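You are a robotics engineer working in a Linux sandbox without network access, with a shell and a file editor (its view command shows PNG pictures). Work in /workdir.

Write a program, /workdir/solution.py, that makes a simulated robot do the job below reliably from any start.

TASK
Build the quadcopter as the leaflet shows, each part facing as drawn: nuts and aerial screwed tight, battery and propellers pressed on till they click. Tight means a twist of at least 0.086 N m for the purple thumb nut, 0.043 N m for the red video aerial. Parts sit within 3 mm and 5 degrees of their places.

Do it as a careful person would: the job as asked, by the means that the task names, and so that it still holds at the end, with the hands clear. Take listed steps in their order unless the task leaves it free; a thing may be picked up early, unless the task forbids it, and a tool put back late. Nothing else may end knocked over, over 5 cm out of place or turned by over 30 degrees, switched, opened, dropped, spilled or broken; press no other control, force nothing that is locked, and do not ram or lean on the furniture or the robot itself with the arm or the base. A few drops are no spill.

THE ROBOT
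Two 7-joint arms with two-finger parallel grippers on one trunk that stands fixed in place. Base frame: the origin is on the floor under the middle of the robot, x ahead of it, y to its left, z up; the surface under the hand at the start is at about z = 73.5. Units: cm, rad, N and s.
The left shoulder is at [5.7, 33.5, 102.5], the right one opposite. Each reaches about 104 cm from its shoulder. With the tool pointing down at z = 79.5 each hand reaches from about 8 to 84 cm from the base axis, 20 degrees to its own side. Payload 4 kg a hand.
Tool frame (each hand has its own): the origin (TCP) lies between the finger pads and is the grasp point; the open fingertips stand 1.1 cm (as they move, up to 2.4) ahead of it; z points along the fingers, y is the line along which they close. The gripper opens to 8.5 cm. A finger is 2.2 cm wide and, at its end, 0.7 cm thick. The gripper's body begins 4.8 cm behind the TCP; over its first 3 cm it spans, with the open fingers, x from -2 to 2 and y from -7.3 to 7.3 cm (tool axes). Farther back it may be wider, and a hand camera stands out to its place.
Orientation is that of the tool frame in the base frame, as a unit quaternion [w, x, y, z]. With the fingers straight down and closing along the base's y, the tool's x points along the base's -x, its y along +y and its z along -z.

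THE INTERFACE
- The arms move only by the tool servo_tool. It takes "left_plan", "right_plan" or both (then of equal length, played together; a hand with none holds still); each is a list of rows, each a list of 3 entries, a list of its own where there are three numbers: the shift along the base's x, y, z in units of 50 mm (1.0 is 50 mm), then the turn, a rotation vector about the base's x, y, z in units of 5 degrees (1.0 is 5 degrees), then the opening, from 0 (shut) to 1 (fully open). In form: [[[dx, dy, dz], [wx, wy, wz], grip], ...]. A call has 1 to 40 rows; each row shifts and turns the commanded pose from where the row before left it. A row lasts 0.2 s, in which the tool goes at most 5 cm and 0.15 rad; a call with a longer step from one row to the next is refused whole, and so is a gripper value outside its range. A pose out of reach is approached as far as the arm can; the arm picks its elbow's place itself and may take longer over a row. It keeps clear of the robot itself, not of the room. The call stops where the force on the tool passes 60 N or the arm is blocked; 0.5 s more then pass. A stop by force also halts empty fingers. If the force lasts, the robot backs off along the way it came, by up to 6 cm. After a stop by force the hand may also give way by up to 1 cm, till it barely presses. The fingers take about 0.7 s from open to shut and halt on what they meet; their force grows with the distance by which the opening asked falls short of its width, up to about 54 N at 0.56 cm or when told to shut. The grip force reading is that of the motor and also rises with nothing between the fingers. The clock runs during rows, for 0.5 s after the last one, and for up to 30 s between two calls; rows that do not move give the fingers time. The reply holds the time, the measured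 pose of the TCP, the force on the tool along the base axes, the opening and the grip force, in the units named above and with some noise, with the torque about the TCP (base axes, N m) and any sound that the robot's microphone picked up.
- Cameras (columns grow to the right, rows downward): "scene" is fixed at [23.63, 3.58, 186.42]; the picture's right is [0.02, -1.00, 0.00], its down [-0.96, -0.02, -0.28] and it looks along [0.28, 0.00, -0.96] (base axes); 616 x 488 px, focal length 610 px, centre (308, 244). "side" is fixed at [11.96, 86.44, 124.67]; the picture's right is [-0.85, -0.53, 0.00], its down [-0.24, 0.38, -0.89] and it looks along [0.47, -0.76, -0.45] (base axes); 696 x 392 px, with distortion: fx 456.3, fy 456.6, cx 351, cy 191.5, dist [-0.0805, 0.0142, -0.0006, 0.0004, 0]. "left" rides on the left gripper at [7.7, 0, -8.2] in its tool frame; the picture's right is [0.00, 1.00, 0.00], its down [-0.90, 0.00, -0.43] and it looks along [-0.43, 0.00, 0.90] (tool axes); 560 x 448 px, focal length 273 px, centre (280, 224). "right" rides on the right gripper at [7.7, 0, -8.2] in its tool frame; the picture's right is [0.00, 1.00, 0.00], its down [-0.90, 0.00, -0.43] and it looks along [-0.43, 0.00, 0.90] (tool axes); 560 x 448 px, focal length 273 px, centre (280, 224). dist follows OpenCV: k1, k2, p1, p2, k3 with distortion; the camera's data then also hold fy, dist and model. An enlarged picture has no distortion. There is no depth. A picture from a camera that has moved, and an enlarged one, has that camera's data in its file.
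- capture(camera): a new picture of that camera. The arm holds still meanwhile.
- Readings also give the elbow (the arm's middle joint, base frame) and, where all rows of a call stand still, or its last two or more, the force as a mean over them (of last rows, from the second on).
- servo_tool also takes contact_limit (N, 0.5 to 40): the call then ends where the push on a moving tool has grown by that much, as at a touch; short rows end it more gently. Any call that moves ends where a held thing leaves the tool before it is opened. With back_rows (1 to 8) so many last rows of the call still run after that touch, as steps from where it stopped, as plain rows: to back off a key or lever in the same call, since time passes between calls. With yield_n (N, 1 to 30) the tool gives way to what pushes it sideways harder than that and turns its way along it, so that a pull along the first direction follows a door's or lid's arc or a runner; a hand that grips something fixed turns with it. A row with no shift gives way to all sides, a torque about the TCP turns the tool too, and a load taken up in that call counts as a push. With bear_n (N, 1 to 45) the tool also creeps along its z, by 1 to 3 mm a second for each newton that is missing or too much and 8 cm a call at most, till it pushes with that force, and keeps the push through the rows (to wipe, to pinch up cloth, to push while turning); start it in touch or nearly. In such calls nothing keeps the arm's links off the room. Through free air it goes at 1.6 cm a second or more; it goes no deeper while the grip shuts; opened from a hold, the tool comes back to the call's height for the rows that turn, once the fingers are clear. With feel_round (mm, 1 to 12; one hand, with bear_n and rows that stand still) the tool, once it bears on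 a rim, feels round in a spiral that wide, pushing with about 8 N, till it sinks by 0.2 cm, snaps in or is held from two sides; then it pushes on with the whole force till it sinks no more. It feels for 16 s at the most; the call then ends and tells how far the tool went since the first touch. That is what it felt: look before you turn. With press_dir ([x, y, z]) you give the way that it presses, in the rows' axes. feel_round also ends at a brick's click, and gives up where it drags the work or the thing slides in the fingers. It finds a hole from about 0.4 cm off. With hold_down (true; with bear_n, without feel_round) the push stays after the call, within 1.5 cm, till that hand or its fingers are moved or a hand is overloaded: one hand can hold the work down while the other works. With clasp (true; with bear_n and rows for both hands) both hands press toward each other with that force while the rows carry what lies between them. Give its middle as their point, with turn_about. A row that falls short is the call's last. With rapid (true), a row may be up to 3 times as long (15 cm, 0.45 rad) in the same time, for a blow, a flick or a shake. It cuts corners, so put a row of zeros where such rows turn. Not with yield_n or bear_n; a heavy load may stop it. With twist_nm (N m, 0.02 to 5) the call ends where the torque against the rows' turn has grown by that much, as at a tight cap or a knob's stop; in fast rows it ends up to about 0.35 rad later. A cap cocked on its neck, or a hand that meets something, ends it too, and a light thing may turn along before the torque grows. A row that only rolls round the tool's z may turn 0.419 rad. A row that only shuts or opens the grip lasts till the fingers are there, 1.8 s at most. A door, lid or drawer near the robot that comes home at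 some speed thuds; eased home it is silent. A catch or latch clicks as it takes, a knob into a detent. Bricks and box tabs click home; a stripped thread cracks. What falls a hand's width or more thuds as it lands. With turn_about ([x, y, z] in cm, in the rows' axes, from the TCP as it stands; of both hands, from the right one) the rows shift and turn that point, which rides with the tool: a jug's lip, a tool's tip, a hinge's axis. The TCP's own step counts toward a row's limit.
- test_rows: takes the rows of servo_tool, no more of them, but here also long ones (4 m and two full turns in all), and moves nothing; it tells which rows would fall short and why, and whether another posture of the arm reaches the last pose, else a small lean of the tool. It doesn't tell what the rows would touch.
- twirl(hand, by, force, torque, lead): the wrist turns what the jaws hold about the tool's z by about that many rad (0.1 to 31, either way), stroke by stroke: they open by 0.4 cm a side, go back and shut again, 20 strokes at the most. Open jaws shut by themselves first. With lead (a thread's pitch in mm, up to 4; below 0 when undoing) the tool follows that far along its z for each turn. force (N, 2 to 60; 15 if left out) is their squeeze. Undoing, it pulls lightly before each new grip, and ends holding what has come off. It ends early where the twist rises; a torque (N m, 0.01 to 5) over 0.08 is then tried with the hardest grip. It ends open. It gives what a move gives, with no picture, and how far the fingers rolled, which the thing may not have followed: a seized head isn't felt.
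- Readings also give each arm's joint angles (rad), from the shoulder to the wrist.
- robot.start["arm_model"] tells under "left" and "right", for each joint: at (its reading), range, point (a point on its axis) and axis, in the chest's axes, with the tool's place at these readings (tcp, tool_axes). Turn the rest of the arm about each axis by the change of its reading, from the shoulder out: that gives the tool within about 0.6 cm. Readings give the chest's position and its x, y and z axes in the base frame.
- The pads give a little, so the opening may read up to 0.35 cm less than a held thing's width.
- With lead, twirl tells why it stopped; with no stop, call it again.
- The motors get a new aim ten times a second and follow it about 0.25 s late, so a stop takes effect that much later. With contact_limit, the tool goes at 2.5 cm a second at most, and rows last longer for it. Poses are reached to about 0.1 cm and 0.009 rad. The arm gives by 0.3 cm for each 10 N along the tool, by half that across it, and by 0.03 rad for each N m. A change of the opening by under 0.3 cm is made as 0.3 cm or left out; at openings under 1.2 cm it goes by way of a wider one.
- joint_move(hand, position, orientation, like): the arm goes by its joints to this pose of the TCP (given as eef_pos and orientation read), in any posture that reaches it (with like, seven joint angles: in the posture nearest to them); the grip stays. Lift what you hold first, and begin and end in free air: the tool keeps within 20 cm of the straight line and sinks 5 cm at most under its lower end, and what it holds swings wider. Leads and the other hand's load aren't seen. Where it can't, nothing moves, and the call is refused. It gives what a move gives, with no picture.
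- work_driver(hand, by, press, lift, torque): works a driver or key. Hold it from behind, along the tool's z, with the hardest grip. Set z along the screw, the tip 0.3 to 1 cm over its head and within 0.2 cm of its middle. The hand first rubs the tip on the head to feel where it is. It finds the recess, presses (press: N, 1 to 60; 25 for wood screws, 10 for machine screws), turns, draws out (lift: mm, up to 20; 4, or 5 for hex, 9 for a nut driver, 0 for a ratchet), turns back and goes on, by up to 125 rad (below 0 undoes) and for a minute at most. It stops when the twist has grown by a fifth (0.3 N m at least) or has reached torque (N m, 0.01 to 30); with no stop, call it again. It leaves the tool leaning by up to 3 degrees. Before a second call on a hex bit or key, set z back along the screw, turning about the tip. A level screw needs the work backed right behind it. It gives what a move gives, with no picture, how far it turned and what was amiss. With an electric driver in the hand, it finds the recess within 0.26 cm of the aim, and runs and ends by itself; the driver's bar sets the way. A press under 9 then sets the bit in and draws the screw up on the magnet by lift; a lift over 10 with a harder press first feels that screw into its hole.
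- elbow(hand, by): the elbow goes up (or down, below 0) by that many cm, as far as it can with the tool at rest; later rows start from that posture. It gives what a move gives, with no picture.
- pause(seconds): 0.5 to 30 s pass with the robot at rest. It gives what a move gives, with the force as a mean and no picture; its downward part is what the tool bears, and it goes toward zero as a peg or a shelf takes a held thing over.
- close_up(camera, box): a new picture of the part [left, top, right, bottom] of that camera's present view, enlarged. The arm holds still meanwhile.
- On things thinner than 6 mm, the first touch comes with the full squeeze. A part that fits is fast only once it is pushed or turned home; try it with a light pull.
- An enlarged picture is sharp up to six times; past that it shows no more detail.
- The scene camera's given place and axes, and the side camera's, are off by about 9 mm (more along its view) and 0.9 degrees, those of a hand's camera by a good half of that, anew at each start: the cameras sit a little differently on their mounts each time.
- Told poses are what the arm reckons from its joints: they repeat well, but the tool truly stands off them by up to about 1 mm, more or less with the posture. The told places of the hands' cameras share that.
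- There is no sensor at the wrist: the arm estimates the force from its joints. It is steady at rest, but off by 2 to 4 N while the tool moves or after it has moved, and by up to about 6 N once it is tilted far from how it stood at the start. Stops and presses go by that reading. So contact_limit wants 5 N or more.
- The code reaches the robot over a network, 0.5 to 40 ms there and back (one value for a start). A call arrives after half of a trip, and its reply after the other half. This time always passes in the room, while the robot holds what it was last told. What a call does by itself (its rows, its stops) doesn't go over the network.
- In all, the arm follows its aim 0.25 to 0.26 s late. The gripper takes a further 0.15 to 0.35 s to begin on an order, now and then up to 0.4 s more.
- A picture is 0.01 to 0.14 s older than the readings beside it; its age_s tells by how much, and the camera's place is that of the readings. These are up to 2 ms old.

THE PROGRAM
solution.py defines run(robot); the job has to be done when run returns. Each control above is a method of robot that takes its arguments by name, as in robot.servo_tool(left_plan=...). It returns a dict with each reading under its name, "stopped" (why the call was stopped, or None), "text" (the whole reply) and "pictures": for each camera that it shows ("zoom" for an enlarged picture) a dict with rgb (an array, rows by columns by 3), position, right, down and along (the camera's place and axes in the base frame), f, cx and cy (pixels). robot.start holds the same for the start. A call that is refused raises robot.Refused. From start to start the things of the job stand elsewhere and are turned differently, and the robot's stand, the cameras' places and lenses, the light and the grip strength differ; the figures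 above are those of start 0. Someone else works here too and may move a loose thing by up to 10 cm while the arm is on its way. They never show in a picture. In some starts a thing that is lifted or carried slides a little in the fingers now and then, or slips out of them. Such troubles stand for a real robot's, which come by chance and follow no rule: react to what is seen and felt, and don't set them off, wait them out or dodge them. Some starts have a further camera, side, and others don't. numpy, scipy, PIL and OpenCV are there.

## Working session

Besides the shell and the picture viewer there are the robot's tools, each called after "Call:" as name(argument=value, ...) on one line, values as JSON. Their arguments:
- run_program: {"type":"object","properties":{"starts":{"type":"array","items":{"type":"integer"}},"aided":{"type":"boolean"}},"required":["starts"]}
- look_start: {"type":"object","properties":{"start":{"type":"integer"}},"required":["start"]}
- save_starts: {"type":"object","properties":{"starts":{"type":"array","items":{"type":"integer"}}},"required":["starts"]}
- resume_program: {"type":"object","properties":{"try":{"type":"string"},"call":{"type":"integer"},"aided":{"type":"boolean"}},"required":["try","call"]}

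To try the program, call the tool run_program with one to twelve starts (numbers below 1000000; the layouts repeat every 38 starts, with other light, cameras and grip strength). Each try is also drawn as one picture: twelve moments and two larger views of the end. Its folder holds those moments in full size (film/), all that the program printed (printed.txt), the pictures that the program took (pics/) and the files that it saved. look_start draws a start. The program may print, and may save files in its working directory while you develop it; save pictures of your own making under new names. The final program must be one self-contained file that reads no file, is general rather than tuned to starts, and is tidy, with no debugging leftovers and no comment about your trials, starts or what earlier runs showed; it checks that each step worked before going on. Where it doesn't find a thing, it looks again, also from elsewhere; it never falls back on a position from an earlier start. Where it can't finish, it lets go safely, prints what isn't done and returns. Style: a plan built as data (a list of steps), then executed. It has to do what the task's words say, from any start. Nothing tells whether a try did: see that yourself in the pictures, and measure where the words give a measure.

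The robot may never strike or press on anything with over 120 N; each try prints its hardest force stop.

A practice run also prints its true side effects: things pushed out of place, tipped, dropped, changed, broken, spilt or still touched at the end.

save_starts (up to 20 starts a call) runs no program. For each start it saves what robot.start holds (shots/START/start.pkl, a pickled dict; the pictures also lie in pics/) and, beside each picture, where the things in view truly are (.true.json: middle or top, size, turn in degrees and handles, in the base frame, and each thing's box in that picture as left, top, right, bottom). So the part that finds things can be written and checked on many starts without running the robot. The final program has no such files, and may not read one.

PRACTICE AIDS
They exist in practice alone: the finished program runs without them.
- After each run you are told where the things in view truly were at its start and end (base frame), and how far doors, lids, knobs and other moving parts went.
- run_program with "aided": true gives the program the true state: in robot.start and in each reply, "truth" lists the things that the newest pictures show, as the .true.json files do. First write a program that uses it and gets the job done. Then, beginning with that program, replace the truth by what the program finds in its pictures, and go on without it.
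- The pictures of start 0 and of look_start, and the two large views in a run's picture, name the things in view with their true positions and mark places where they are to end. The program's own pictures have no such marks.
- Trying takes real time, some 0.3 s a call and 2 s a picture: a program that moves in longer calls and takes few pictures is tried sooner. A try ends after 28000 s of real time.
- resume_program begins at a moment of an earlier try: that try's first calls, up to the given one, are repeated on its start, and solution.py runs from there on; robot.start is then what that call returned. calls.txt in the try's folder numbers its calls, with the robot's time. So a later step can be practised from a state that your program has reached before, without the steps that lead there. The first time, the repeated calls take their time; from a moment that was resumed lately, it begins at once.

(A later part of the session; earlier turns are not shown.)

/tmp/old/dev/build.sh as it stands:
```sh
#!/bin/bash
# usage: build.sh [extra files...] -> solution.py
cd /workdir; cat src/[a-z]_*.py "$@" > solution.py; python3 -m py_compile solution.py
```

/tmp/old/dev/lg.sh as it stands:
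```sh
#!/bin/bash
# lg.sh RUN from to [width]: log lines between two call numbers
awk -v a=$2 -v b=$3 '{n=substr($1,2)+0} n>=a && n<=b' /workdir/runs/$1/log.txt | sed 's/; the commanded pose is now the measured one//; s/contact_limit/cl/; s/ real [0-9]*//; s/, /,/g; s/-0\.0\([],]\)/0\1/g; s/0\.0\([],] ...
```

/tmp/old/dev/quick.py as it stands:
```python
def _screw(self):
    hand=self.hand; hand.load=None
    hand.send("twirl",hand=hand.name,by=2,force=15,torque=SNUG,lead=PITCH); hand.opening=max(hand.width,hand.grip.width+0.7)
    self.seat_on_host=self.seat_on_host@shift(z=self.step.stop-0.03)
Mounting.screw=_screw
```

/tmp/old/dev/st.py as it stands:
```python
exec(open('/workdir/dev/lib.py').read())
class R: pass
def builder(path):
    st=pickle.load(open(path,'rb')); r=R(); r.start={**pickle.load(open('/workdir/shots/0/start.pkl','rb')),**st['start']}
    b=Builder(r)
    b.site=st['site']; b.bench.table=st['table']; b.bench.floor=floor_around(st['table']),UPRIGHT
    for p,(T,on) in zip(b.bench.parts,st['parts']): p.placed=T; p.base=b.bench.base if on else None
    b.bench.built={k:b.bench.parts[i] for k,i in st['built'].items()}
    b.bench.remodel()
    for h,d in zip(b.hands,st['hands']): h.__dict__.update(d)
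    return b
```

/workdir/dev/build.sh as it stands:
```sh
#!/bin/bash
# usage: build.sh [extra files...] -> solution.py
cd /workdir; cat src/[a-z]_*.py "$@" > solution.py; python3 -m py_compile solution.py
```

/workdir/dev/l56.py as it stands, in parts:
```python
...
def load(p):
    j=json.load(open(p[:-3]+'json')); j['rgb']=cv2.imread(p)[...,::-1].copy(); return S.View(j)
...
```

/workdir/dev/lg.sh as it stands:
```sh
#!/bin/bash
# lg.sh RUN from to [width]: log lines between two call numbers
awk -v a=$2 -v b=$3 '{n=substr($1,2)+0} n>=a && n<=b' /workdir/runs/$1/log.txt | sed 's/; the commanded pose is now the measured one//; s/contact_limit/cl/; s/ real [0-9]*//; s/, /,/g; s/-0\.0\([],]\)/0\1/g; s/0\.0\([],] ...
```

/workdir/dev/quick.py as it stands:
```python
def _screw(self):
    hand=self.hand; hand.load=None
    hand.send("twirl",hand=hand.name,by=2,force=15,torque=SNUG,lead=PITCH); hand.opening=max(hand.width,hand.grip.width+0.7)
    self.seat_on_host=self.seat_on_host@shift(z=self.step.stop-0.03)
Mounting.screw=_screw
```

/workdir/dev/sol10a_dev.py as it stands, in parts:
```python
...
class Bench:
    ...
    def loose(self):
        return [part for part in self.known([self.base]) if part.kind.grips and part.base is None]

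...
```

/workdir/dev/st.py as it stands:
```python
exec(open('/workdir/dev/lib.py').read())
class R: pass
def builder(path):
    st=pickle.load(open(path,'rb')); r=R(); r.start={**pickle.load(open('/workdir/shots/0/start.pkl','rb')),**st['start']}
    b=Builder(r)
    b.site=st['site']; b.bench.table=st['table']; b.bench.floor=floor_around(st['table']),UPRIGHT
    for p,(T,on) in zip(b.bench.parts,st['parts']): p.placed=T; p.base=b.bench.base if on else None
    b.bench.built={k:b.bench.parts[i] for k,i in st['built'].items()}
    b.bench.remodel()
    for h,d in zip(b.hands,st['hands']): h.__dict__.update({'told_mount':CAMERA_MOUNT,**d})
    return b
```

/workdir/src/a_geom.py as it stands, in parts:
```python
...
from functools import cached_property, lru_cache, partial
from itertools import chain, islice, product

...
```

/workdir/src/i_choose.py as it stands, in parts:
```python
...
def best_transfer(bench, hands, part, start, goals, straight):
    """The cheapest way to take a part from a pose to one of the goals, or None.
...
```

```bash
cd /workdir; sed -i 's/from itertools import chain, islice, product/from itertools import islice, product/' src/a_geom.py; mkdir -p /tmp/old && tar xzf $(ls bak/*ctx10a*.tgz) -C /tmp/old && ls /tmp/old /tmp/old/src | head -30
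cat > dev/q71.py <<'EOF'
exec(open('/workdir/dev/st.py').read())
out={}
for f in sorted(glob.glob('/workdir/runs/05[46]_*/state_*.pkl'))[int(sys.argv[2])::24]:
    b=builder(f); bench=b.bench
    if bench.base.pose is None: continue
    for i,p in enumerate(bench.parts):
        if p in bench.loose():
            t=best_transfer(bench,b.hands,p,p.pose,[p.pose],False)
            out[f,i,p.kind.name]=None if t is None else (t.hand.name,t.hold,t.cost)
pickle.dump(out,open(sys.argv[1],'wb'))
EOF
nproc; for k in 0 1 2; do SRC=/tmp/old/src python3 dev/q71.py /tmp/o$k.pkl $k & python3 dev/q71.py /tmp/n$k.pkl $k & done; wait
python3 - <<'EOF'
import pickle,numpy as np
n=d=0
for k in range(3):
    o=pickle.load(open(f'/tmp/o{k}.pkl','rb')); w=pickle.load(open(f'/tmp/n{k}.pkl','rb'))
    for key in o:
        n+=1
        a,b=o[key],w[key]
        if (a is None)!=(b is None) or (a and (a[0]!=b[0] or abs(a[1]-b[1]).max()>0.02)):
            d+=1; print(key[0][14:],key[1:], a and round(a[2],2), b and round(b[2],2), a and b and abs(a[1]-b[1]).max().round(2))
print(n,d)
EOF
```

```text
/tmp/old:
dev
src

/tmp/old/src:
a_geom.py
b_solid.py
c_parts.py
d_fit.py
e_find.py
e_stray.py
f_hand.py
g_kinds.py
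h_bench.py
i_choose.py
j_move.py
k_look.py
l_handle.py
m_build.py
z_run.py
2
056_start31/state_320.pkl (14, 'aerial') 1.39 1.42 0.09
056_start32/state_267.pkl (14, 'aerial') 1.13 1.12 0.2
056_start69/state_288.pkl (14, 'aerial') 1.51 1.35 2.0
056_start70/state_358.pkl (14, 'aerial') 1.16 1.13 0.18
056_start31/state_336.pkl (14, 'aerial') 1.39 1.42 0.09
056_start32/state_302.pkl (14, 'aerial') 1.13 1.11 0.2
056_start69/state_321.pkl (14, 'aerial') 1.51 1.35 2.0
056_start70/state_389.pkl (14, 'aerial') 1.16 1.13 0.18
056_start31/state_353.pkl (14, 'aerial') 1.39 1.42 0.09
056_start32/state_347.pkl (14, 'aerial') 1.12 1.12 0.2
056_start70/state_419.pkl (14, 'aerial') 1.16 1.13 0.18
642 11
```

```bash
cd /workdir; dev/build.sh dev/dbg.py dev/quick.py; dev/snap.sh ctx10b
```

```text
(no output)
```

Call:
run_program(starts=[70,107,108,145])

```text
start 70: the program ran to its end; ended at 1201 s after 691 calls; force stops 0; side effects: none; picture: runs/057_start70/film.png
truly, at the start (base frame, cm): drone bottom plate middle [64.3, 4.7, 76.2], turned 95.0 degrees; blue motor driver board middle [51.7, 3.4, 74.1], turned -175.0 degrees; purple flight controller middle [75.4, 27.7, 74.1], turned -115.0 degrees; small drone camera middle [49.5, -31.8, 74.8], turned 98.0 degrees; drone top plate middle [57.9, 47.7, 74.1], turned -88.0 degrees; red motor arm middle [57.5, 33.2, 76.0], turned -83.0 degrees; red motor arm middle [56.5, 21.6, 76.0], turned 178.0 degrees; white motor arm middle [63.2, 58.2, 76.0], turned -2.0 degrees; white motor arm middle [85.8, -0.4, 76.0], turned -40.0 degrees; purple thumb nut middle [76.9, 57.4, 74.4], turned 36.0 degrees; purple thumb nut middle [48.5, 23.7, 74.4], turned 135.0 degrees; purple thumb nut middle [70.8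, 43.8, 74.4], turned -7.0 degrees; purple thumb nut middle [67.7, 28.3, 74.4], turned 117.0 degrees; red video aerial middle [55.4, 46.3, 74.6], turned -172.0 degrees; grey flight battery middle [81.1, 11.4, 75.0], turned -165.0 degrees; yellow propeller middle [53.2, -11.0, 74.6], turned 121.0 degrees
truly, at the end (base frame, cm): drone bottom plate middle [62.6, 23.9, 76.2], turned 94.0 degrees; blue motor driver board middle [61.7, 23.8, 75.0], turned 94.0 degrees; purple flight controller middle [62.5, 23.9, 76.0], turned 94.0 degrees; small drone camera middle [69.4, 24.4, 75.7], turned 94.0 degrees; drone top plate middle [62.6, 23.9, 78.1], turned 94.0 degrees; red motor arm middle [68.3, 30.8, 76.0], turned 52.0 degrees; red motor arm middle [69.2, 17.9, 76.0], turned -42.0 degrees; white motor arm middle [55.5, 29.8, 76.0], turned 141.0 degrees; white motor arm middle [56.4, 17.1, 76.0], turned -133.0 degrees; purple thumb nut middle [59.3, 20.3, 79.0], turned -75.0 degrees; purple thumb nut middle [65.6, 27.5, 79.0], turned 18.0 degrees; purple thumb nut middle [58.8, 27.0, 79.0], turned -112.0 degrees; purple thumb nut middle [66.1, 20.7, 79.0], turned -2.0 degrees; red video aerial middle [56.1, 23.4, 81.7], turned 72.0 degrees; grey flight battery middle [62.4, 23.9, 79.3], turned 95.0 degrees; yellow propeller middle [70.3, 15.1, 78.8], turned -162.0 degrees
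The quadcopter is built.

start 107: the program ran to its end; ended at 1172 s after 661 calls; force stops 0; side effects: none; picture: runs/057_start107/film.png
truly, at the start (base frame, cm): drone bottom plate middle [67.9, -10.1, 76.2], turned -86.0 degrees; blue motor driver board middle [63.1, 11.3, 74.1], turned -144.0 degrees; purple flight controller middle [54.3, -0.3, 74.1], turned 134.0 degrees; small drone camera middle [47.5, -23.3, 74.8], turned -95.0 degrees; drone top plate middle [65.3, 31.3, 74.1], turned -88.0 degrees; red motor arm middle [46.0, -10.7, 76.0], turned 95.0 degrees; red motor arm middle [54.7, 19.9, 76.0], turned -174.0 degrees; white motor arm middle [74.9, 3.0, 76.0], turned -7.0 degrees; white motor arm middle [96.3, 23.7, 76.0], turned -98.0 degrees; purple thumb nut middle [70.7, 20.3, 74.4], turned -152.0 degrees; purple thumb nut middle [56.1, 9.2, 74.4], turned 85.0 degrees; purple thumb nut middle [47.8, 25.0, 74.4], turned 79.0 degrees; purple thumb nut middle [65.1, 22.4, 74.4], turned 110.0 degrees; red video aerial middle [67.1, 31.5, 75.0], turned -169.0 degrees; grey flight battery middle [75.2, -28.5, 75.0], turned -157.0 degrees; yellow propeller middle [51.8, -33.9, 74.6], turned -60.0 degrees
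truly, at the end (base frame, cm): drone bottom plate middle [57.8, -7.8, 76.2], turned -74.0 degrees; blue motor driver board middle [58.8, -7.5, 75.0], turned -73.0 degrees; purple flight controller middle [58.0, -7.7, 76.0], turned -73.0 degrees; small drone camera middle [51.3, -9.7, 75.7], turned -73.0 degrees; drone top plate middle [57.8, -7.8, 78.1], turned -74.0 degrees; red motor arm middle [53.7, -15.8, 76.0], turned -117.0 degrees; red motor arm middle [50.0, -3.5, 76.0], turned 153.0 degrees; white motor arm middle [65.9, -12.1, 76.0], turned -30.0 degrees; white motor arm middle [62.2, 0.2, 76.0], turned 64.0 degrees; purple thumb nut middle [62.2, -10.0, 79.0], turned 89.0 degrees; purple thumb nut middle [55.7, -12.0, 79.0], turned 1.0 degrees; purple thumb nut middle [60.3, -3.5, 79.0], turned -38.0 degrees; purple thumb nut middle [53.8, -5.5, 79.0], turned -15.0 degrees; red video aerial middle [64.1, -5.9, 81.7], turned -91.0 degrees; grey flight battery middle [58.0, -7.7, 79.3], turned -74.0 degrees; yellow propeller middle [47.0, -3.5, 78.8], turned -86.0 degrees
The quadcopter is built.

start 108: the program ran to its end; ended at 1488 s after 844 calls; force stops 0; side effects: none; picture: runs/057_start108/film.png
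truly, at the start (base frame, cm): drone bottom plate middle [64.3, 4.7, 76.2], turned 95.0 degrees; blue motor driver board middle [51.7, 3.4, 74.1], turned -175.0 degrees; purple flight controller middle [75.4, 27.7, 74.1], turned -115.0 degrees; small drone camera middle [49.5, -31.8, 74.8], turned 98.0 degrees; drone top plate middle [57.9, 47.7, 74.1], turned -88.0 degrees; red motor arm middle [57.5, 33.2, 76.0], turned -83.0 degrees; red motor arm middle [56.5, 21.6, 76.0], turned 178.0 degrees; white motor arm middle [63.2, 58.2, 76.0], turned -2.0 degrees; white motor arm middle [85.8, -0.4, 76.0], turned -40.0 degrees; purple thumb nut middle [76.9, 57.4, 74.4], turned 36.0 degrees; purple thumb nut middle [48.5, 23.7, 74.4], turned 135.0 degrees; purple thumb nut middle [70.8, 43.8, 74.4], turned -7.0 degrees; purple thumb nut middle [67.7, 28.3, 74.4], turned 117.0 degrees; red video aerial middle [55.4, 46.3, 74.6], turned -172.0 degrees; grey flight battery middle [81.1, 11.4, 75.0], turned -165.0 degrees; yellow propeller middle [53.2, -11.0, 74.6], turned 121.0 degrees
truly, at the end (base frame, cm): drone bottom plate middle [62.3, 26.2, 76.2], turned 96.0 degrees; blue motor driver board middle [61.4, 26.1, 75.0], turned 95.0 degrees; purple flight controller middle [62.2, 26.2, 76.0], turned 96.0 degrees; small drone camera middle [69.2, 26.9, 75.7], turned 96.0 degrees; drone top plate middle [62.3, 26.2, 78.1], turned 96.0 degrees; red motor arm middle [67.9, 33.2, 76.0], turned 51.0 degrees; red motor arm middle [69.2, 20.5, 76.0], turned -39.0 degrees; white motor arm middle [55.1, 31.9, 76.0], turned 142.0 degrees; white motor arm middle [56.4, 19.3, 76.0], turned -131.0 degrees; purple thumb nut middle [59.1, 22.5, 79.0], turned -77.0 degrees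; purple thumb nut middle [65.2, 29.9, 79.0], turned 35.0 degrees; purple thumb nut middle [58.5, 29.2, 79.0], turned -115.0 degrees; purple thumb nut middle [65.9, 23.1, 79.0], turned 16.0 degrees; red video aerial middle [55.8, 25.6, 81.7], turned -50.0 degrees; grey flight battery middle [62.2, 26.2, 79.3], turned 96.0 degrees; yellow propeller middle [70.5, 17.8, 78.8], turned -159.0 degrees
The quadcopter is built.

start 145: the program ran to its end; ended at 1061 s after 615 calls; force stops 0; side effects: none; picture: runs/057_start145/film.png
truly, at the start (base frame, cm): drone bottom plate middle [67.9, -10.0, 76.2], turned -86.0 degrees; blue motor driver board middle [63.1, 11.3, 74.1], turned -144.0 degrees; purple flight controller middle [54.3, -0.2, 74.1], turned 134.0 degrees; small drone camera middle [47.5, -23.3, 74.8], turned -95.0 degrees; drone top plate middle [65.3, 31.3, 74.1], turned -88.0 degrees; red motor arm middle [46.0, -10.7, 76.0], turned 95.0 degrees; red motor arm middle [54.7, 19.9, 76.0], turned -174.0 degrees; white motor arm middle [74.9, 3.0, 76.0], turned -7.0 degrees; white motor arm middle [96.3, 23.7, 76.0], turned -98.0 degrees; purple thumb nut middle [70.7, 20.3, 74.4], turned -152.0 degrees; purple thumb nut middle [56.1, 9.3, 74.4], turned 85.0 degrees; purple thumb nut middle [47.8, 25.1, 74.4], turned 79.0 degrees; purple thumb nut middle [65.1, 22.4, 74.4], turned 111.0 degrees; red video aerial middle [67.1, 31.5, 75.0], turned -169.0 degrees; grey flight battery middle [75.2, -28.4, 75.0], turned -157.0 degrees; yellow propeller middle [51.8, -33.8, 74.6], turned -60.0 degrees
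truly, at the end (base frame, cm): drone bottom plate middle [58.1, -8.3, 76.2], turned -72.0 degrees; blue motor driver board middle [59.0, -8.0, 75.0], turned -72.0 degrees; purple flight controller middle [58.3, -8.2, 76.0], turned -72.0 degrees; small drone camera middle [51.6, -10.4, 75.7], turned -72.0 degrees; drone top plate middle [58.1, -8.3, 78.1], turned -72.0 degrees; red motor arm middle [54.0, -16.2, 76.0], turned -119.0 degrees; red motor arm middle [50.2, -4.2, 76.0], turned 155.0 degrees; white motor arm middle [66.3, -12.3, 76.0], turned -26.0 degrees; white motor arm middle [62.3, -0.1, 76.0], turned 64.0 degrees; purple thumb nut middle [60.5, -3.9, 79.0], turned 90.0 degrees; purple thumb nut middle [56.1, -12.5, 79.0], turned -26.0 degrees; purple thumb nut middle [62.5, -10.4, 79.0], turned -42.0 degrees; purple thumb nut middle [54.0, -6.0, 79.0], turned -8.0 degrees; red video aerial middle [64.4, -6.2, 81.7], turned -81.0 degrees; grey flight battery middle [58.3, -8.2, 79.3], turned -72.0 degrees; yellow propeller middle [47.2, -4.3, 78.8], turned -84.0 degrees
The quadcopter is built.
```

```bash
cd /workdir; grep TROUBLE runs/057_*/log.txt | cut -c1-200; cat dev/v55.py | head -60
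```

```text
runs/057_start107/log.txt:[137] TROUBLE the flight controller has slid in the fingers
runs/057_start107/log.txt:[203] TROUBLE the camera has slid in the fingers
runs/057_start108/log.txt:[272] TROUBLE the left hand fell short of its pose
runs/057_start108/log.txt:[567] TROUBLE the battery slipped out of the fingers
runs/057_start108/log.txt:[672] TROUBLE the yellow propeller has slid in the fingers
runs/057_start108/log.txt:[778] TROUBLE the blue propeller slipped out of the fingers
runs/057_start145/log.txt:[239] TROUBLE the left hand fell short of its pose
runs/057_start70/log.txt:[269] TROUBLE the left hand fell short of its pose
import numpy as np
# true end poses as told by the run: order = bottom, esc, fc, cam, top, red, red, white, white, nut x4, aerial, battery, yellow prop
D={
28:"46.5 -2.6 76.2 -17;46.7 -1.7 75.0 -17;46.5 -2.5 76.0 -17;44.4 -9.1 75.7 -17;46.5 -2.6 78.0 -17;50.7 -10.4 76.0 -63;38.5 -6.7 76.0 -151;54.4 1.9 76.0 30;42.2 5.5 76.0 119;50.8 -0.2 78.6 -139;48.7 -6.7 78.6 -65;44.3 1.8 78.6 67;42.2 -4.7 78.6 94;48.4 3.7 81.5 82;46.5 -2.4 79.3 -18;36.8 -9.1 78.8 -32",
29:"53.1 -4.7 76.2 -116;53.9 -5.2 75.0 -116;53.2 -4.8 76.0 -116;46.9 -1.7 75.7 -116;53.1 -4.7 78.0 -116;44.7 -7.8 76.0 -159;50.2 3.7 76.0 111;61.7 -1.8 76.0 21;56.2 -13.3 76.0 -69;51.7 -0.2 78.6 102;48.7 -6.3 78.6 -46;54.7 -9.3 78.6 133;57.8 -3.2 78.6 169;59.0 -7.6 81.5 120;53.2 -4.8 79.3 -116;48.0 5.7 78.8 -129",
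30:"50.9 -3.1 76.2 -125;51.7 -3.7 75.0 -125;51.0 -3.2 76.0 -125;45.3 0.9 75.7 -125;50.9 -3.1 78.0 -125;49.4 5.7 76.0 102;42.1 -4.8 76.0 -169;52.6 -12.1 76.0 -79;59.9 -1.5 76.0 12;46.3 -4.0 78.6 -55;55.8 -2.4 78.6 64;50.2 1.6 78.6 77;51.8 -7.9 78.6 -124;56.2 -6.9 81.5 15;51.0 -3.2 79.3 -125;51.8 -14.9 78.8 160",
31:"58.4 -6.4 76.2 -89;59.4 -6.4 75.0 -89;58.6 -6.3 76.0 -89;51.5 -6.5 75.7 -89;58.4 -6.4 78.0 -89;52.4 -12.9 76.0 -132;52.1 -0.1 76.0 138;64.9 0.1 76.0 47;65.1 -12.7 76.0 -43;61.9 -3.0 78.6 151;55.2 -9.8 78.6 55;62.0 -9.7 78.6 43;55.1 -3.0 78.6 44;65.0 -6.3 81.5 119;58.6 -6.4 79.3 -89;49.2 0.7 78.8 -102",
32:"65.9 29.0 76.2 79;65.0 29.2 75.0 79;65.7 29.1 76.0 79;72.6 27.7 75.7 79;65.9 29.0 78.0 79;73.4 34.0 76.0 33;70.8 21.6 76.0 -56;60.7 36.6 76.0 125;58.3 24.0 76.0 -145;61.8 26.4 78.6 -10;68.4 25.1 78.6 102;63.1 33.1 78.6 -31;69.8 31.7 78.6 -34;59.5 30.3 81.5 61;65.8 29.1 79.3 79;73.4 20.1 78.8 63",
33:"55.4 -3.1 76.2 42;54.8 -2.4 75.0 42;55.3 -3.0 76.0 42;60.0 -8.2 75.7 42;55.4 -3.1 78.0 42;64.3 -3.3 76.0 -1;54.9 -12.0 76.0 -91;55.7 6.1 76.0 89;46.2 -2.6 76.0 179;60.1 -3.2 78.6 44;50.5 -2.7 78.6 -7;55.0 -7.8 78.6 101;55.6 1.8 78.6 61;51.0 1.8 81.5 77;55.3 -3.0 79.3 42;55.8 11.1 78.8 89",
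34:"58.6 6.2 76.2 62;57.8 6.6 75.0 62;58.5 6.3 76.0 62;64.7 3.0 75.7 63;58.6 6.2 78.0 62;61.2 -2.3 76.0 -72;67.0 9.1 76.0 19;49.9 3.5 76.0 -161;55.7 14.9 76.0 109;59.9 1.7 78.6 57;57.0 10.9 78.6 -5;63.0 7.7 78.6 -84;53.9 4.9 78.6 -82;52.8 9.3 81.5 -129;58.5 6.3 79.3 62;60.7 -5.3 78.8 167",
35:"50.6 1.2 76.2 -108;51.5 0.9 75.0 -108;50.7 1.2 76.0 -108;44.1 3.3 75.7 -107;50.6 1.2 78.0 -108;46.5 9.1 76.0 119;42.8 -3.1 76.0 -151;58.7 5.4 76.0 30;55.0 -6.8 76.0 -61;46.5 -1.0 78.6 -109;55.0 3.4 78.6 -44;53.0 -3.1 78.6 -74;48.6 5.4 78.6 -36;56.9 -0.8 81.5 45;50.8 1.2 79.3 -108;44.1 10.8 78.8 -120",
36:"54.6 -14.9 76.2 -116;55.4 -15.3 75.0 -117;54.7 -15.0 76.0 -117;48.4 -11.8 75.7 -116;54.6 -14.9 78.0 -116;46.2 -17.9 76.0 -160;51.8 -6.4 76.0 109;57.7 -23.5 76.0 -70;63.2 -11.9 76.0 21;53.2 -10.4 78.6 31;56.2 -19.5 78.6 44;59.3 -13.4 78.6 -125;50.2 -16.5 78.6 84;60.4 -17.8 81.5 -95;54.7 -14.9 79.3 -117;59.9 -25.5 78.8 50",
37:"50.3 -7.2 76.2 -71;51.2 -6.9 75.0 -71;50.4 -7.2 76.0 -71;43.8 -9.4 75.7 -71;50.3 -7.2 78.0 -71;42.3 -3.2 76.0 156;46.5 -15.3 76.0 -116;58.6 -11.1 76.0 -25;54.4 1.0 76.0 64;46.1 -5.0 78.6 2;48.3 -11.4 78.6 116;54.7 -9.3 78.6 84;52.6 -2.8 78.6 123;56.5 -5.1 81.5 -22;50.4 -7.1 79.3 -71;60.4 -13.4 78.8 -146"}
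w=lambda a,p=360:(a+p/2)%p-p/2
for s,t in D.items():
    a=np.array([r.split() for r in t.split(';')],float); b=a[0]
    nose=b[3]-90
    p=((a[:,0]-b[0])+1j*(a[:,1]-b[1]))*np.exp(-1j*np.radians(nose))+0.15   # plate's box middle is 0.15 ahead of its origin
    e=lambda ang,r:r*np.exp(1j*np.radians(ang))
    nom=[0.15,-0.825,0,7.0,0.15]; ang=[w(a[k,3]-b[3]) for k in range(5)]
    for k in range(5,9):
        q=min((45,-45) if k<7 else (135,-135),key=lambda q:abs(p[k]-e(q,9.05))); nom.append(e(q,9.05)); ang.append(w(a[k,3]-nose-q))
    qs=[]
    for k in range(9,13):
        q=min((45,-45,135,-135),key=lambda q:abs(p[k]-e(q,4.8))); nom.append(e(q,4.8)); ang.append(0); qs.append(q)
    nom+= [-6.4,0]; ang+=[0,w(a[14,3]-b[3])]
    # propeller: box middle lies off the hub along its first blade
    hub=p[15]-e(a[15,3]-nose,1.57); q=min((45,-45,135,-135),key=lambda q:abs(hub-e(q,12.5)))
    off=np.abs(p[:15]-np.array(nom))
    print(s,'max offset %.2f cm'%off.max(),'max turn %.0f deg'%np.abs(ang).max(),'nuts on',sorted(qs),'| yellow prop at',q,'hub off %.2f'%abs(hub-e(q,12.5)),'spin %.0f'%w(a[15,3]-nose-q,120),'| z same',np.array_equal(a[:,2],[76.2,75,76,75.7,78,76,76,76,76,78.6,78.6,78.6,78.6,81.5,79.3,78.8]))
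```

```bash
cd /workdir; dev/lg.sh 057_start70 255 275 230; echo; dev/lg.sh 057_start145 228 243 230
```

```text
[255] l 3 {'cl': 8} t471 p[59.37,3.69,77.0] e[-0.04,-0.06,0.14] w3.08 F[1.1,-0.2,0.5]
[256] l 1  t473 p[59.37,3.69,76.99] e[-0.04,-0.06,0.13] w1.6 F[0.3,0.3,0.2]
[257]   fit#257 measure_grasp red arm score 0.96 n981 d[-0.06,0.08,0.04] rot[0.1,-0.1,0.8]
[258] l 1  t473 p[59.44,3.66,78.51] e[0.02,-0.09,0.13] w1.6 F[1.1,1.8,-0.8]
[258] < take 1.0
[259] l 17  t478 p[66.99,19.44,82.61] e[-0.03,-0.21,0.13] w1.6 F[0.6,1.0,-1.5]
[259] > line_up
[260]   fit#260 measure_load red arm score 0.96 n987 d[0,0,0.01] rot[0,0,-0.1]
[260]   fit#260 measure_drone drone score 0.90 n314 d[-0.02,-0.03,0] rot[0,0,-0.1]
[261] l 1  t479 p[66.96,19.55,81.94] e[-0.08,-0.18,0.12] w1.6 F[0.4,1.0,-0.9]
[262]   fit#262 measure_load red arm score 0.96 n984 d[0,0,0.01] rot[0,0,0]
[262]   fit#262 measure_drone drone score 0.90 n281 d[0,0.01,0] rot[0,0,0.1]
[262] > settle 
[262] > lower left 
[263] l 1  t479 p[67.01,19.61,81.94] e[-0.1,-0.11,0.1] w1.6 F[2.7,0.7,-1.5]
[264] l 30 {'cl': 8} t486 p[67.01,19.6,77.04] e[0,0,0] w1.6 F[0.2,1.7,-0.3] stopped in row 28 (left hand): the force on the tool changed by as much as was asked; the commanded pose now lies on the row's line,as far along as the to
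[264] < lower 0.006
[264] < settle 0.006
[265] l 1  t487 p[67.01,19.61,77.04] e[0,0.01,0] w2.28 F[0.4,1.6,-0.5]
[266] l 2  t488 p[67.05,19.6,81.55] e[0.02,0.01,0.01] w2.28 F[0.9,1.4,-2.8]
[266] > measure
[267]   fit#267 measure_drone drone score 0.88 n411 d[-0.02,0.04,0] rot[0,0,0]
[267]   fit#267 measure red arm score 0.98 n1043 d[0,0.01,-0.01] rot[0.2,0.1,-0.3]
[267] < seated front right arm [-0.01,0,-0.01] tilt 0.3 yaw -0.3
[267] STATE mount front right arm
[267] > mount rear left arm
[267] > take white arm[63.1,58.3,76.0] left lean0/0 open3.1 cost0.78
[268] l 15  t492 p[61.13,56.6,81.38] e[0.29,-1.74,-0.06] w4.07 F[2.4,0.5,-0.7] left hand out of reach,approached as far as the arm can: row 14 (row 14: joint 1 at its end (1 is at the shoulder); short by 1.8 cm and 0.035 rad)
[269] l 1  t493 p[61.12,56.57,81.37] e[0.55,-3.51,-0.14] w4.07 F[1.9,0.5,-0.3] left hand out of reach,approached as far as the arm can: row 1 (row 1: joint 1 at its end (1 is at the shoulder); short by 1.7 cm and 0.035 rad)
[269] TROUBLE the left hand fell short of its pose
[269] > let_go left
[270] l 6  t494 p[61.19,56.36,84.03] e[0.62,-3.72,-7.61] w4.07 F[1.0,-0.3,-1.2] left hand out of reach,approached as far as the arm can: row 2 (row 2: joint 1 at its end (1 is at the shoulder); short by 0.9 cm and 0.017 rad)
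[271] l 4  t495 p[61.3,56.14,86.86] e[0.73,-3.94,-12.26] w4.07 F[0.4,0.3,-1.4] left hand out of reach,approached as far as the arm can: row 2 (row 2: joint 1 at its end (1 is at the shoulder); short by 0.9 cm and 0.017 rad)
[272] l 3  t496 p[61.42,55.99,88.38] e[0.85,-4.09,-15.38] w4.07 F[0,0.7,0.3] left hand out of reach,approached as far as the arm can: row 2 (row 2: joint 1 at its end (1 is at the shoulder); short by 1.5 cm and 0.017 rad)
[272] > let_go right
[273] l 14  t499 p[37.92,54.02,105.52] e[0.77,-4.06,-15.36] w4.07 F[1.2,1.0,-0.4]
[273] > review
[274] l 2  t500 p[37.95,54.01,112.05] e[0.8,-4.07,-15.32] w4.07 F[-0.3,1.2,-0.9]
[275] l joint_move {'hand': 'left','position': [45,32,112.0],'orientation': [0,0,1,0],'like': [-0.2,0.5,-0.8,1.3,0.3,1.4,2.5]} t506 p[44.92,32.01,111.99] e[0,0,0] w4.07 F[-0.6,1.2,-0.2]

[228]   fit#228 measure_drone drone score 0.89 n299 d[0.03,-0.04,0] rot[0,0,0.1]
[228]   fit#228 measure white arm score 1.00 n1017 d[-0.02,0.07,-0.08] rot[0,0.2,-0.4]
[228] < seated rear left arm [-0.04,0.05,-0.08] tilt 0.2 yaw -0.4
[228] STATE mount rear left arm
[228] > mount rear right arm
[228] > move_aside white arm[96.3,23.8,76.0]
[228] > take white arm[96.3,23.8,76.0] left lean45/45 open4.3 cost2.08
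[229] r 18  t394 p[37.92,-53.95,105.51] e[-0.15,0.01,-0.04] w2.29 F[1.6,0.1,-0.7]
[230] l 40  t403 p[91.72,22.02,81.62] e[-0.12,-0.09,-0.18] w5.29 F[-0.5,-1.4,-0.4]
[231] l 1  t404 p[91.7,21.97,81.67] e[-0.14,-0.14,-0.13] w5.29 F[-0.6,-1.5,-0.7]
[232]   fit#232 spot white arm score 0.92 n1193 d[-0.06,0.01,0.01] rot[0,0,0.2]
[233] l 2  t406 p[93.07,21.54,80.25] e[-0.16,-0.11,-0.2] w4.29 F[-2.2,-0.9,1.0]
[234] l 2 {'cl': 8} t407 p[94.84,20.84,78.6] e[-0.03,-0.09,-0.15] w4.29 F[-1.2,-1.0,0.1]
[235] l 1  t408 p[94.79,20.8,78.62] e[-0.08,-0.13,-0.13] w2.77 F[-1.1,-1.4,-0.2]
[236]   fit#236 measure_grasp white arm score 0.91 n1266 d[-0.05,-0.02,0.01] rot[0.1,0,0.2]
[237] l 1  t410 p[94.75,20.79,80.09] e[-0.08,-0.11,-0.14] w2.77 F[-0.2,-1.5,0.3]
[237] < take 1.0
[237] > set_down left 
[238] l 20  t413 p[57.36,39.84,81.33] e[6.53,-3.58,0.8] w2.77 F[0.4,-2.5,-1.6] left hand out of reach,approached as far as the arm can: row 16 (row 16: joint 1,6 at its end (1 is at the shoulder); short by 0.6 cm and 0.017 rad)
[239] l 3  t414 p[57.03,39.87,81.3] e[12.81,-7.02,1.71] w2.77 F[0.9,-2.2,-1.8] left hand out of reach,approached as far as the arm can: row 1 (row 1: joint 1,6 at its end (1 is at the shoulder); short by 2.2 cm and 0.052 rad)
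[239] TROUBLE the left hand fell short of its pose
[239] > let_go left
[240] l 1  t415 p[56.99,39.8,82.77] e[12.77,-7.09,1.68] w2.77 F[0.3,-2.5,-3.2]
[241] l 18  t420 p[94.82,20.93,81.08] e[12.84,-6.93,1.66] w2.77 F[-0.3,-0.8,-1.3]
[241] > lower left  
[242] l 1  t420 p[94.71,20.76,81.13] e[12.8,-6.94,1.71] w2.77 F[0.1,-1.5,-0.5]
[243] l 18 {'cl': 6} t424 p[94.71,20.78,78.64] e[0,0,0] w2.77 F[-0.2,-1.4,0] stopped in row 18 (left hand): the force on the tool changed by as much as was asked; the commanded pose now lies on the row's line,as far along as the t
[243] < lower 0.045
```

```bash
cd /workdir; cat src/f_hand.py; cat src/j_move.py
```

```text
# ----------------------------------------------------------------------------
# The hands: reach, motion and pictures.
# ----------------------------------------------------------------------------

DOWN = turn("y", 180)
FULL_OPENING = 8.5
UPPER_ARM, FOREARM, WRIST = 42.1, 31.4, 31.0
SURVEY_HEIGHT = TABLE + 38.5
EASY_POSTURE = [-0.2, 0.5, -0.8, 1.3, 0.3, 1.4, 2.5]


@lru_cache(None)
def whole_hand(tenths):
    return Shape(gripper(tenths / 10) + wrist())


def form_of_hand(width):
    return whole_hand(round(10 * width))


@lru_cache(None)
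def fingers(tenths):
    """The gripper as it hides things from its own camera."""
    return Shape(gripper(tenths / 10, 0.06))


class Trouble(Exception):
    """A step did not go as planned."""


def tool_at(place, yaw, lean=0.0):
    """A tool pointing down; a lean tips it away from its camera's side, which goes down."""
    return shift(*place) @ turn("z", yaw) @ turn("y", -lean) @ DOWN


def lean_and_yaw(T):
    """Split a tool's orientation into a lean (rotation vector) and a yaw."""
    axis = np.cross(-UP, T[:3, 2])
    lean = unit(axis) * np.arctan2(np.linalg.norm(axis), -T[2, 2])
    return lean, yaw_of(from_step(np.r_[0, 0, 0, -lean]) @ T @ DOWN)


class Hand:
    def __init__(self, robot, name, readings):
        self.robot, self.name, self.readings = robot, name, readings
        self.side = 1 if name == "left" else -1
        self.shoulder = np.add(robot.start["chest position"], robot.start["arm_model"][name]["point"][1])
        self.opening = min(FULL_OPENING, self.width)
        self.told_mount = inverse(self.told_tool) @ View(robot.start["pictures"][name]).told
        self.correction = np.eye(4)
        self.bias = np.zeros(3)
        self.shunned = []
        self.parked = False
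        self.clicked = False
        self.load, self.load_pose, self.grip, self.origin = None, None, None, None

    def reading(self, key):
        return self.readings[f"{self.name}_{key}"]

    @property
    def width(self):
        return self.reading("grip_width")

    @property
    def told_tool(self):
        return pose(Rotation.from_quat(np.roll(self.reading("orientation"), -1)).as_matrix(), self.reading("eef_pos"))

    @property
    def tool(self):
        """The tool's pose, brought into line with the camera's last told place."""
        return shift(*self.bias) @ self.told_tool

    @property
    def flipped(self):
        """Whether the wrist is bent the other way, in which the arm may swing its elbow down to roll the tool."""
        return self.reading("joint angles")[5] < 0

    @property
    def mount(self):
        return self.told_mount @ self.correction

    def send(self, control, **arguments):
        reply = getattr(self.robot, control)(**arguments)
        self.readings.update(reply)
        self.clicked |= any(sound in str(reply.get("heard")) for sound in ("snap", "click"))
        return reply

    # Reach

    def bearing(self, T):
        return np.degrees(np.arctan2(*(apply(T, (0, 0, -WRIST)) - self.shoulder)[1::-1]))

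    def posture(self, T):
        """For tool poses and a raised elbow: the arm's stretch, the wrist's bend, its roll and the bend's sideways swivel."""
        to_wrist = T[..., :3, 3] - WRIST * T[..., :3, 2] - self.shoulder
        stretch = np.linalg.norm(to_wrist, axis=-1, keepdims=True)
        ahead = to_wrist / stretch
        along = np.minimum(UPPER_ARM, (stretch ** 2 + UPPER_ARM ** 2 - FOREARM ** 2) / (2 * stretch))
        elbow = ahead * along + unit(UP - ahead * ahead[..., 2:]) * np.sqrt(UPPER_ARM ** 2 - along ** 2)
        forearm, across = unit(to_wrist - elbow), unit(np.cross(UP, ahead))
        x, y, z = np.einsum("...ji,...j->i...", T[..., :3, :3], forearm)
        swivel = np.arctan2(*((T[..., :3, 2] * way).sum(-1) for way in (across, np.cross(across, forearm))))
        return stretch[..., 0], *np.degrees([np.arccos(np.clip(z, -1, 1)), np.arctan2(y, x), swivel])

    def strain(self, T):
        """How awkward tool poses are for the arm: 0 when easy, above 1 when out of reach."""
        stretch, bend, roll, swivel = self.posture(T)
        to_other_shoulder = np.linalg.norm(T[..., :3, 3] - WRIST * T[..., :3, 2] - self.shoulder * (1, -1, 1), axis=-1)
        limits = [(stretch - 63) / 9, (35 - stretch) / 8, (bend - 98) / 14, (25 - bend) / 15, (abs(roll) - 130) / 28,
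                  (abs(swivel) - 55) / 35, (30 - to_other_shoulder) / 10]
        for failed, strain in self.shunned:
            limits.append(strain * (np.abs(T - failed)[..., :3, :] * [10, 10, 10, 1] < 3).all((-1, -2)))
        return np.maximum(0, np.max(limits, 0))

    # Motion

    def route(self, start, goal, fineness=1.0):
        """Poses from start to goal, turning the way that keeps the wrist within its range, and slow on the way down."""
        (lean0, yaw0), (lean1, yaw1) = lean_and_yaw(start), lean_and_yaw(goal)
        roll0 = self.posture(start)[2]
        if np.allclose(start, self.tool, atol=1e-6):
            measured = -self.side * np.degrees(self.reading("joint angles")[6])
            roll0 = measured + wrap(roll0 - measured)
        expected = self.posture(goal)[2] - roll0 + wrap(self.bearing(goal) - self.bearing(start))
        spin = expected + wrap(yaw1 - yaw0 - expected)
        if abs(wrap(spin)) < 10:
            spin = wrap(spin)
        way = goal[:3, 3] - start[:3, 3]
        angle = abs(spin) + np.degrees(np.linalg.norm(lean1 - lean0))
        descent = -way[2] * (goal[2, 3] < TABLE + 14)
        count = max(1, int(np.ceil(max(np.linalg.norm(way) / 3.5, angle / 7.5, descent / 1.2) / fineness)))
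        return [from_step(np.r_[start[:3, 3] + s * way, lean0 + s * (lean1 - lean0)])
                @ turn("z", yaw0 + s * spin) @ DOWN for s in np.arange(1, count + 1) / count]

    def row(self, step=(0, 0, 0), rotation=(0, 0, 0)):
        return [[float(d) / 5 for d in step], [float(np.degrees(w)) / 5 for w in rotation],
                float(np.clip(self.opening / FULL_OPENING, 0, 1))]

    def play(self, rows, **options):
        for first in range(0, len(rows), 40):
            reply = self.send("servo_tool", **{f"{self.name}_plan": rows[first:first + 40]}, **options)
            if reply["stopped"]:
                break
        return reply

    def go(self, *goals, **options):
        """Move through the goals; whether it got there undisturbed."""
        poses = [self.tool]
        for goal in goals:
            poses += self.route(poses[-1], goal)
        rows = [self.row(b[:3, 3] - a[:3, 3], to_step(b @ inverse(a))[3:]) for a, b in zip(poses, poses[1:])]
        return not self.play(rows, **options)["stopped"]

    def slide(self, way, stride=2.0, **options):
        """Move straight by a vector, in rows of that length."""
        count = max(1, int(np.ceil(np.linalg.norm(way) / stride)))
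        return self.play([self.row(np.asarray(way) / count)] * count, **options)

    def unwind(self):
        """Rise well over the table, and there bring the joints into the posture that has the most reach."""
        self.go(shift(z=SURVEY_HEIGHT - self.tool[2, 3]) @ self.tool)
        self.parked = False
        with suppress(self.robot.Refused):
            self.send("joint_move", hand=self.name, position=[45, 32 * self.side, SURVEY_HEIGHT],
                      orientation=[0, 0, 1, 0], like=EASY_POSTURE)

    def miss(self, goal):
        """By how much the tool is off a pose, turns counted at a lever of 5 cm."""
        step = to_step(inverse(goal) @ self.tool)
        return max(np.linalg.norm(step[:3]), 5 * np.linalg.norm(step[3:]))

    def set_opening(self, width):
        self.opening = width
        self.play([self.row()])

    def bear(self, force, rows=5):
        """Push along the tool's axis; a force of 1 eases off again."""
        self.play([self.row()] * rows, bear_n=force)

    # Pictures

    def aimed_at(self, point, yaw, lean, distance):
        """The tool pose from which the camera looks straight at a point."""
        T = tool_at(point, yaw, lean)
        return T @ shift(*-apply(self.mount, (0, 0, distance)))

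    def shoot(self, middle, share):
        """An enlarged picture; its middle and its size are given as shares of the whole."""
        size = np.array(self.robot.start["pictures"][self.name]["rgb"].shape[1::-1])
        half = np.clip(share, 1 / 6, 0.99) / 2
        middle = np.clip(middle, half, 1 - half)
        box = np.clip(np.round([(middle - half) * size, (middle + half) * size], 1), 0, size)
        picture = self.robot.close_up(camera=self.name, box=box.ravel().tolist())["pictures"]["zoom"]
        view = View(picture, self.correction)
        view.told_mount = inverse(self.told_tool) @ view.told
        view.tool, view.fingers = view.told @ inverse(self.told_mount), fingers(round(10 * self.width))
        self.bias = view.tool[:3, 3] - self.reading("eef_pos")
        return view

    def shoot_at(self, points, margin=0.8):
        """An enlarged picture that just takes in the points."""
        lens = self.robot.start["pictures"][self.name]
        size = np.array(lens["rgb"].shape[1::-1], float)
        local = apply(inverse(self.tool @ self.mount), points)
        depth = np.maximum(local[:, 2:], 2.0)
        pixels, pad = (lens["cx"], lens["cy"]) + lens["f"] * local[:, :2] / depth, lens["f"] * margin / depth
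        low, high = np.clip((pixels - pad).min(0) / size, 0, 1), np.clip((pixels + pad).max(0) / size, 0, 1)
        return self.shoot((low + high) / 2, (high - low).max())

    def calibrate(self, sightings, shape):
        """Correct the camera's mount so that the sightings (view, pose) of one thing on the table agree."""
        mounts = np.array([view.told_mount for view, _ in sightings])
        self.told_mount = pose(Rotation.from_matrix(mounts[:, :3, :3]).mean().as_matrix(), mounts[:, :3, 3].mean(0))
        corners = shape.points[::max(1, len(shape.points) // 40)]
        seen = [(view.told, apply(inverse(view.camera) @ T, corners)) for view, T in sightings]

        def errors(values):
            truth = sightings[0][1].copy()
            truth = flat(*truth[:2, 3] + values[6:8], yaw_of(truth) + values[8], TABLE)
            gaps = []
            for told, local in seen:
                expected = apply(inverse(told @ from_step(values[:6])) @ truth, corners)
                gaps.append((expected[:, :2] / expected[:, 2:] - local[:, :2] / local[:, 2:]) * 20)
            return np.r_[np.ravel(gaps), 0.1 * values[:3], 5 * values[3:6]]

        solution = least_squares(errors, np.zeros(9), loss="soft_l1", f_scale=0.05)
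        self.correction = from_step(solution.x[:6])
        return np.sqrt(np.mean(solution.fun ** 2))


# ----------------------------------------------------------------------------
# Moving through free air.
# ----------------------------------------------------------------------------

RISES = (0, 0.7, 1.5, 2.5, 3.5, 5, 6.5, 8, 12, 17, 24)


class Mover:
    def __init__(self, robot):
        readings = dict(robot.start)
        self.hands = [Hand(robot, name, readings) for name in ("left", "right")]
        self.bench = Bench()
        self.overview = View(robot.start["pictures"]["scene"])

    def park(self, hand):
        if not hand.parked:
            self.cross(hand, tool_at((38, 54 * hand.side, TABLE + 32), 90 * hand.side))
            hand.parked = True

    def head_for(self, hand, goal):
        """Move to a pose in free air, or as near as the arm can, with the other hand out of the way."""
        self.park(self.hands[hand is self.hands[0]])
        hand.parked = False
        self.cross(hand, goal)

    def travel(self, hand, goal):
        self.head_for(hand, goal)
        if hand.miss(goal) > 0.4:
            hand.go(goal)
        if hand.miss(goal) > 0.4 or hand.flipped and not hand.load:
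            hand.shunned.append((goal, 2.0))
            raise Trouble(f"the {hand.name} hand fell short of its pose")

    def cross(self, hand, goal):
        """Move to a pose over all that lies between. A load is kept low, so that it can't fall far."""
        if hand.flipped and not hand.load:
            hand.unwind()
        forms = [(form_of_hand(max(hand.width, hand.opening)), UPRIGHT)]
        route = [hand.tool, *hand.route(hand.tool, goal, 0.5)]
        if hand.load:
            forms.append((hand.load.kind.bounds, hand.load_pose))
            route = [shift(z=min(hand.tool[2, 3], goal[2, 3]) - T[2, 3]) @ T for T in route]

        def is_clear(T):
            return all(apply(T @ held, form.points)[:, 2].min() > TABLE + 1.0
                       and self.bench.room(form, T @ held, [hand.load], 1.2) >= 1.2 for form, held in forms)

        rises = [next((rise for rise in RISES if is_clear(shift(z=rise) @ T)), RISES[-1]) for T in route]
        heights = np.where(rises, [T[2, 3] + rise for T, rise in zip(route, rises)], 0)
        route = [shift(z=max(0, z - T[2, 3])) @ T for T, z in zip(route, ndimage.maximum_filter1d(heights, 7))]
        arrived = hand.go(*route[:-1:2], route[-1], goal)
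        self.check_load(hand)
        if not arrived:
            raise Trouble(f"the {hand.name} hand was stopped on its way")

    def check_load(self, hand):
        part = hand.load
        if part and hand.width < 0.1:
            hand.set_opening(1.5)
            part.ride_on(None)
            hand.load, part.pose = None, None
            raise Trouble(f"the {part.kind.name} slipped out of the fingers")
        if part and hand.width < hand.grip.width - 0.45:
            hand.grip = replace(hand.grip, width=hand.width)
            raise Trouble(f"the {part.kind.name} has shifted in the fingers")
```

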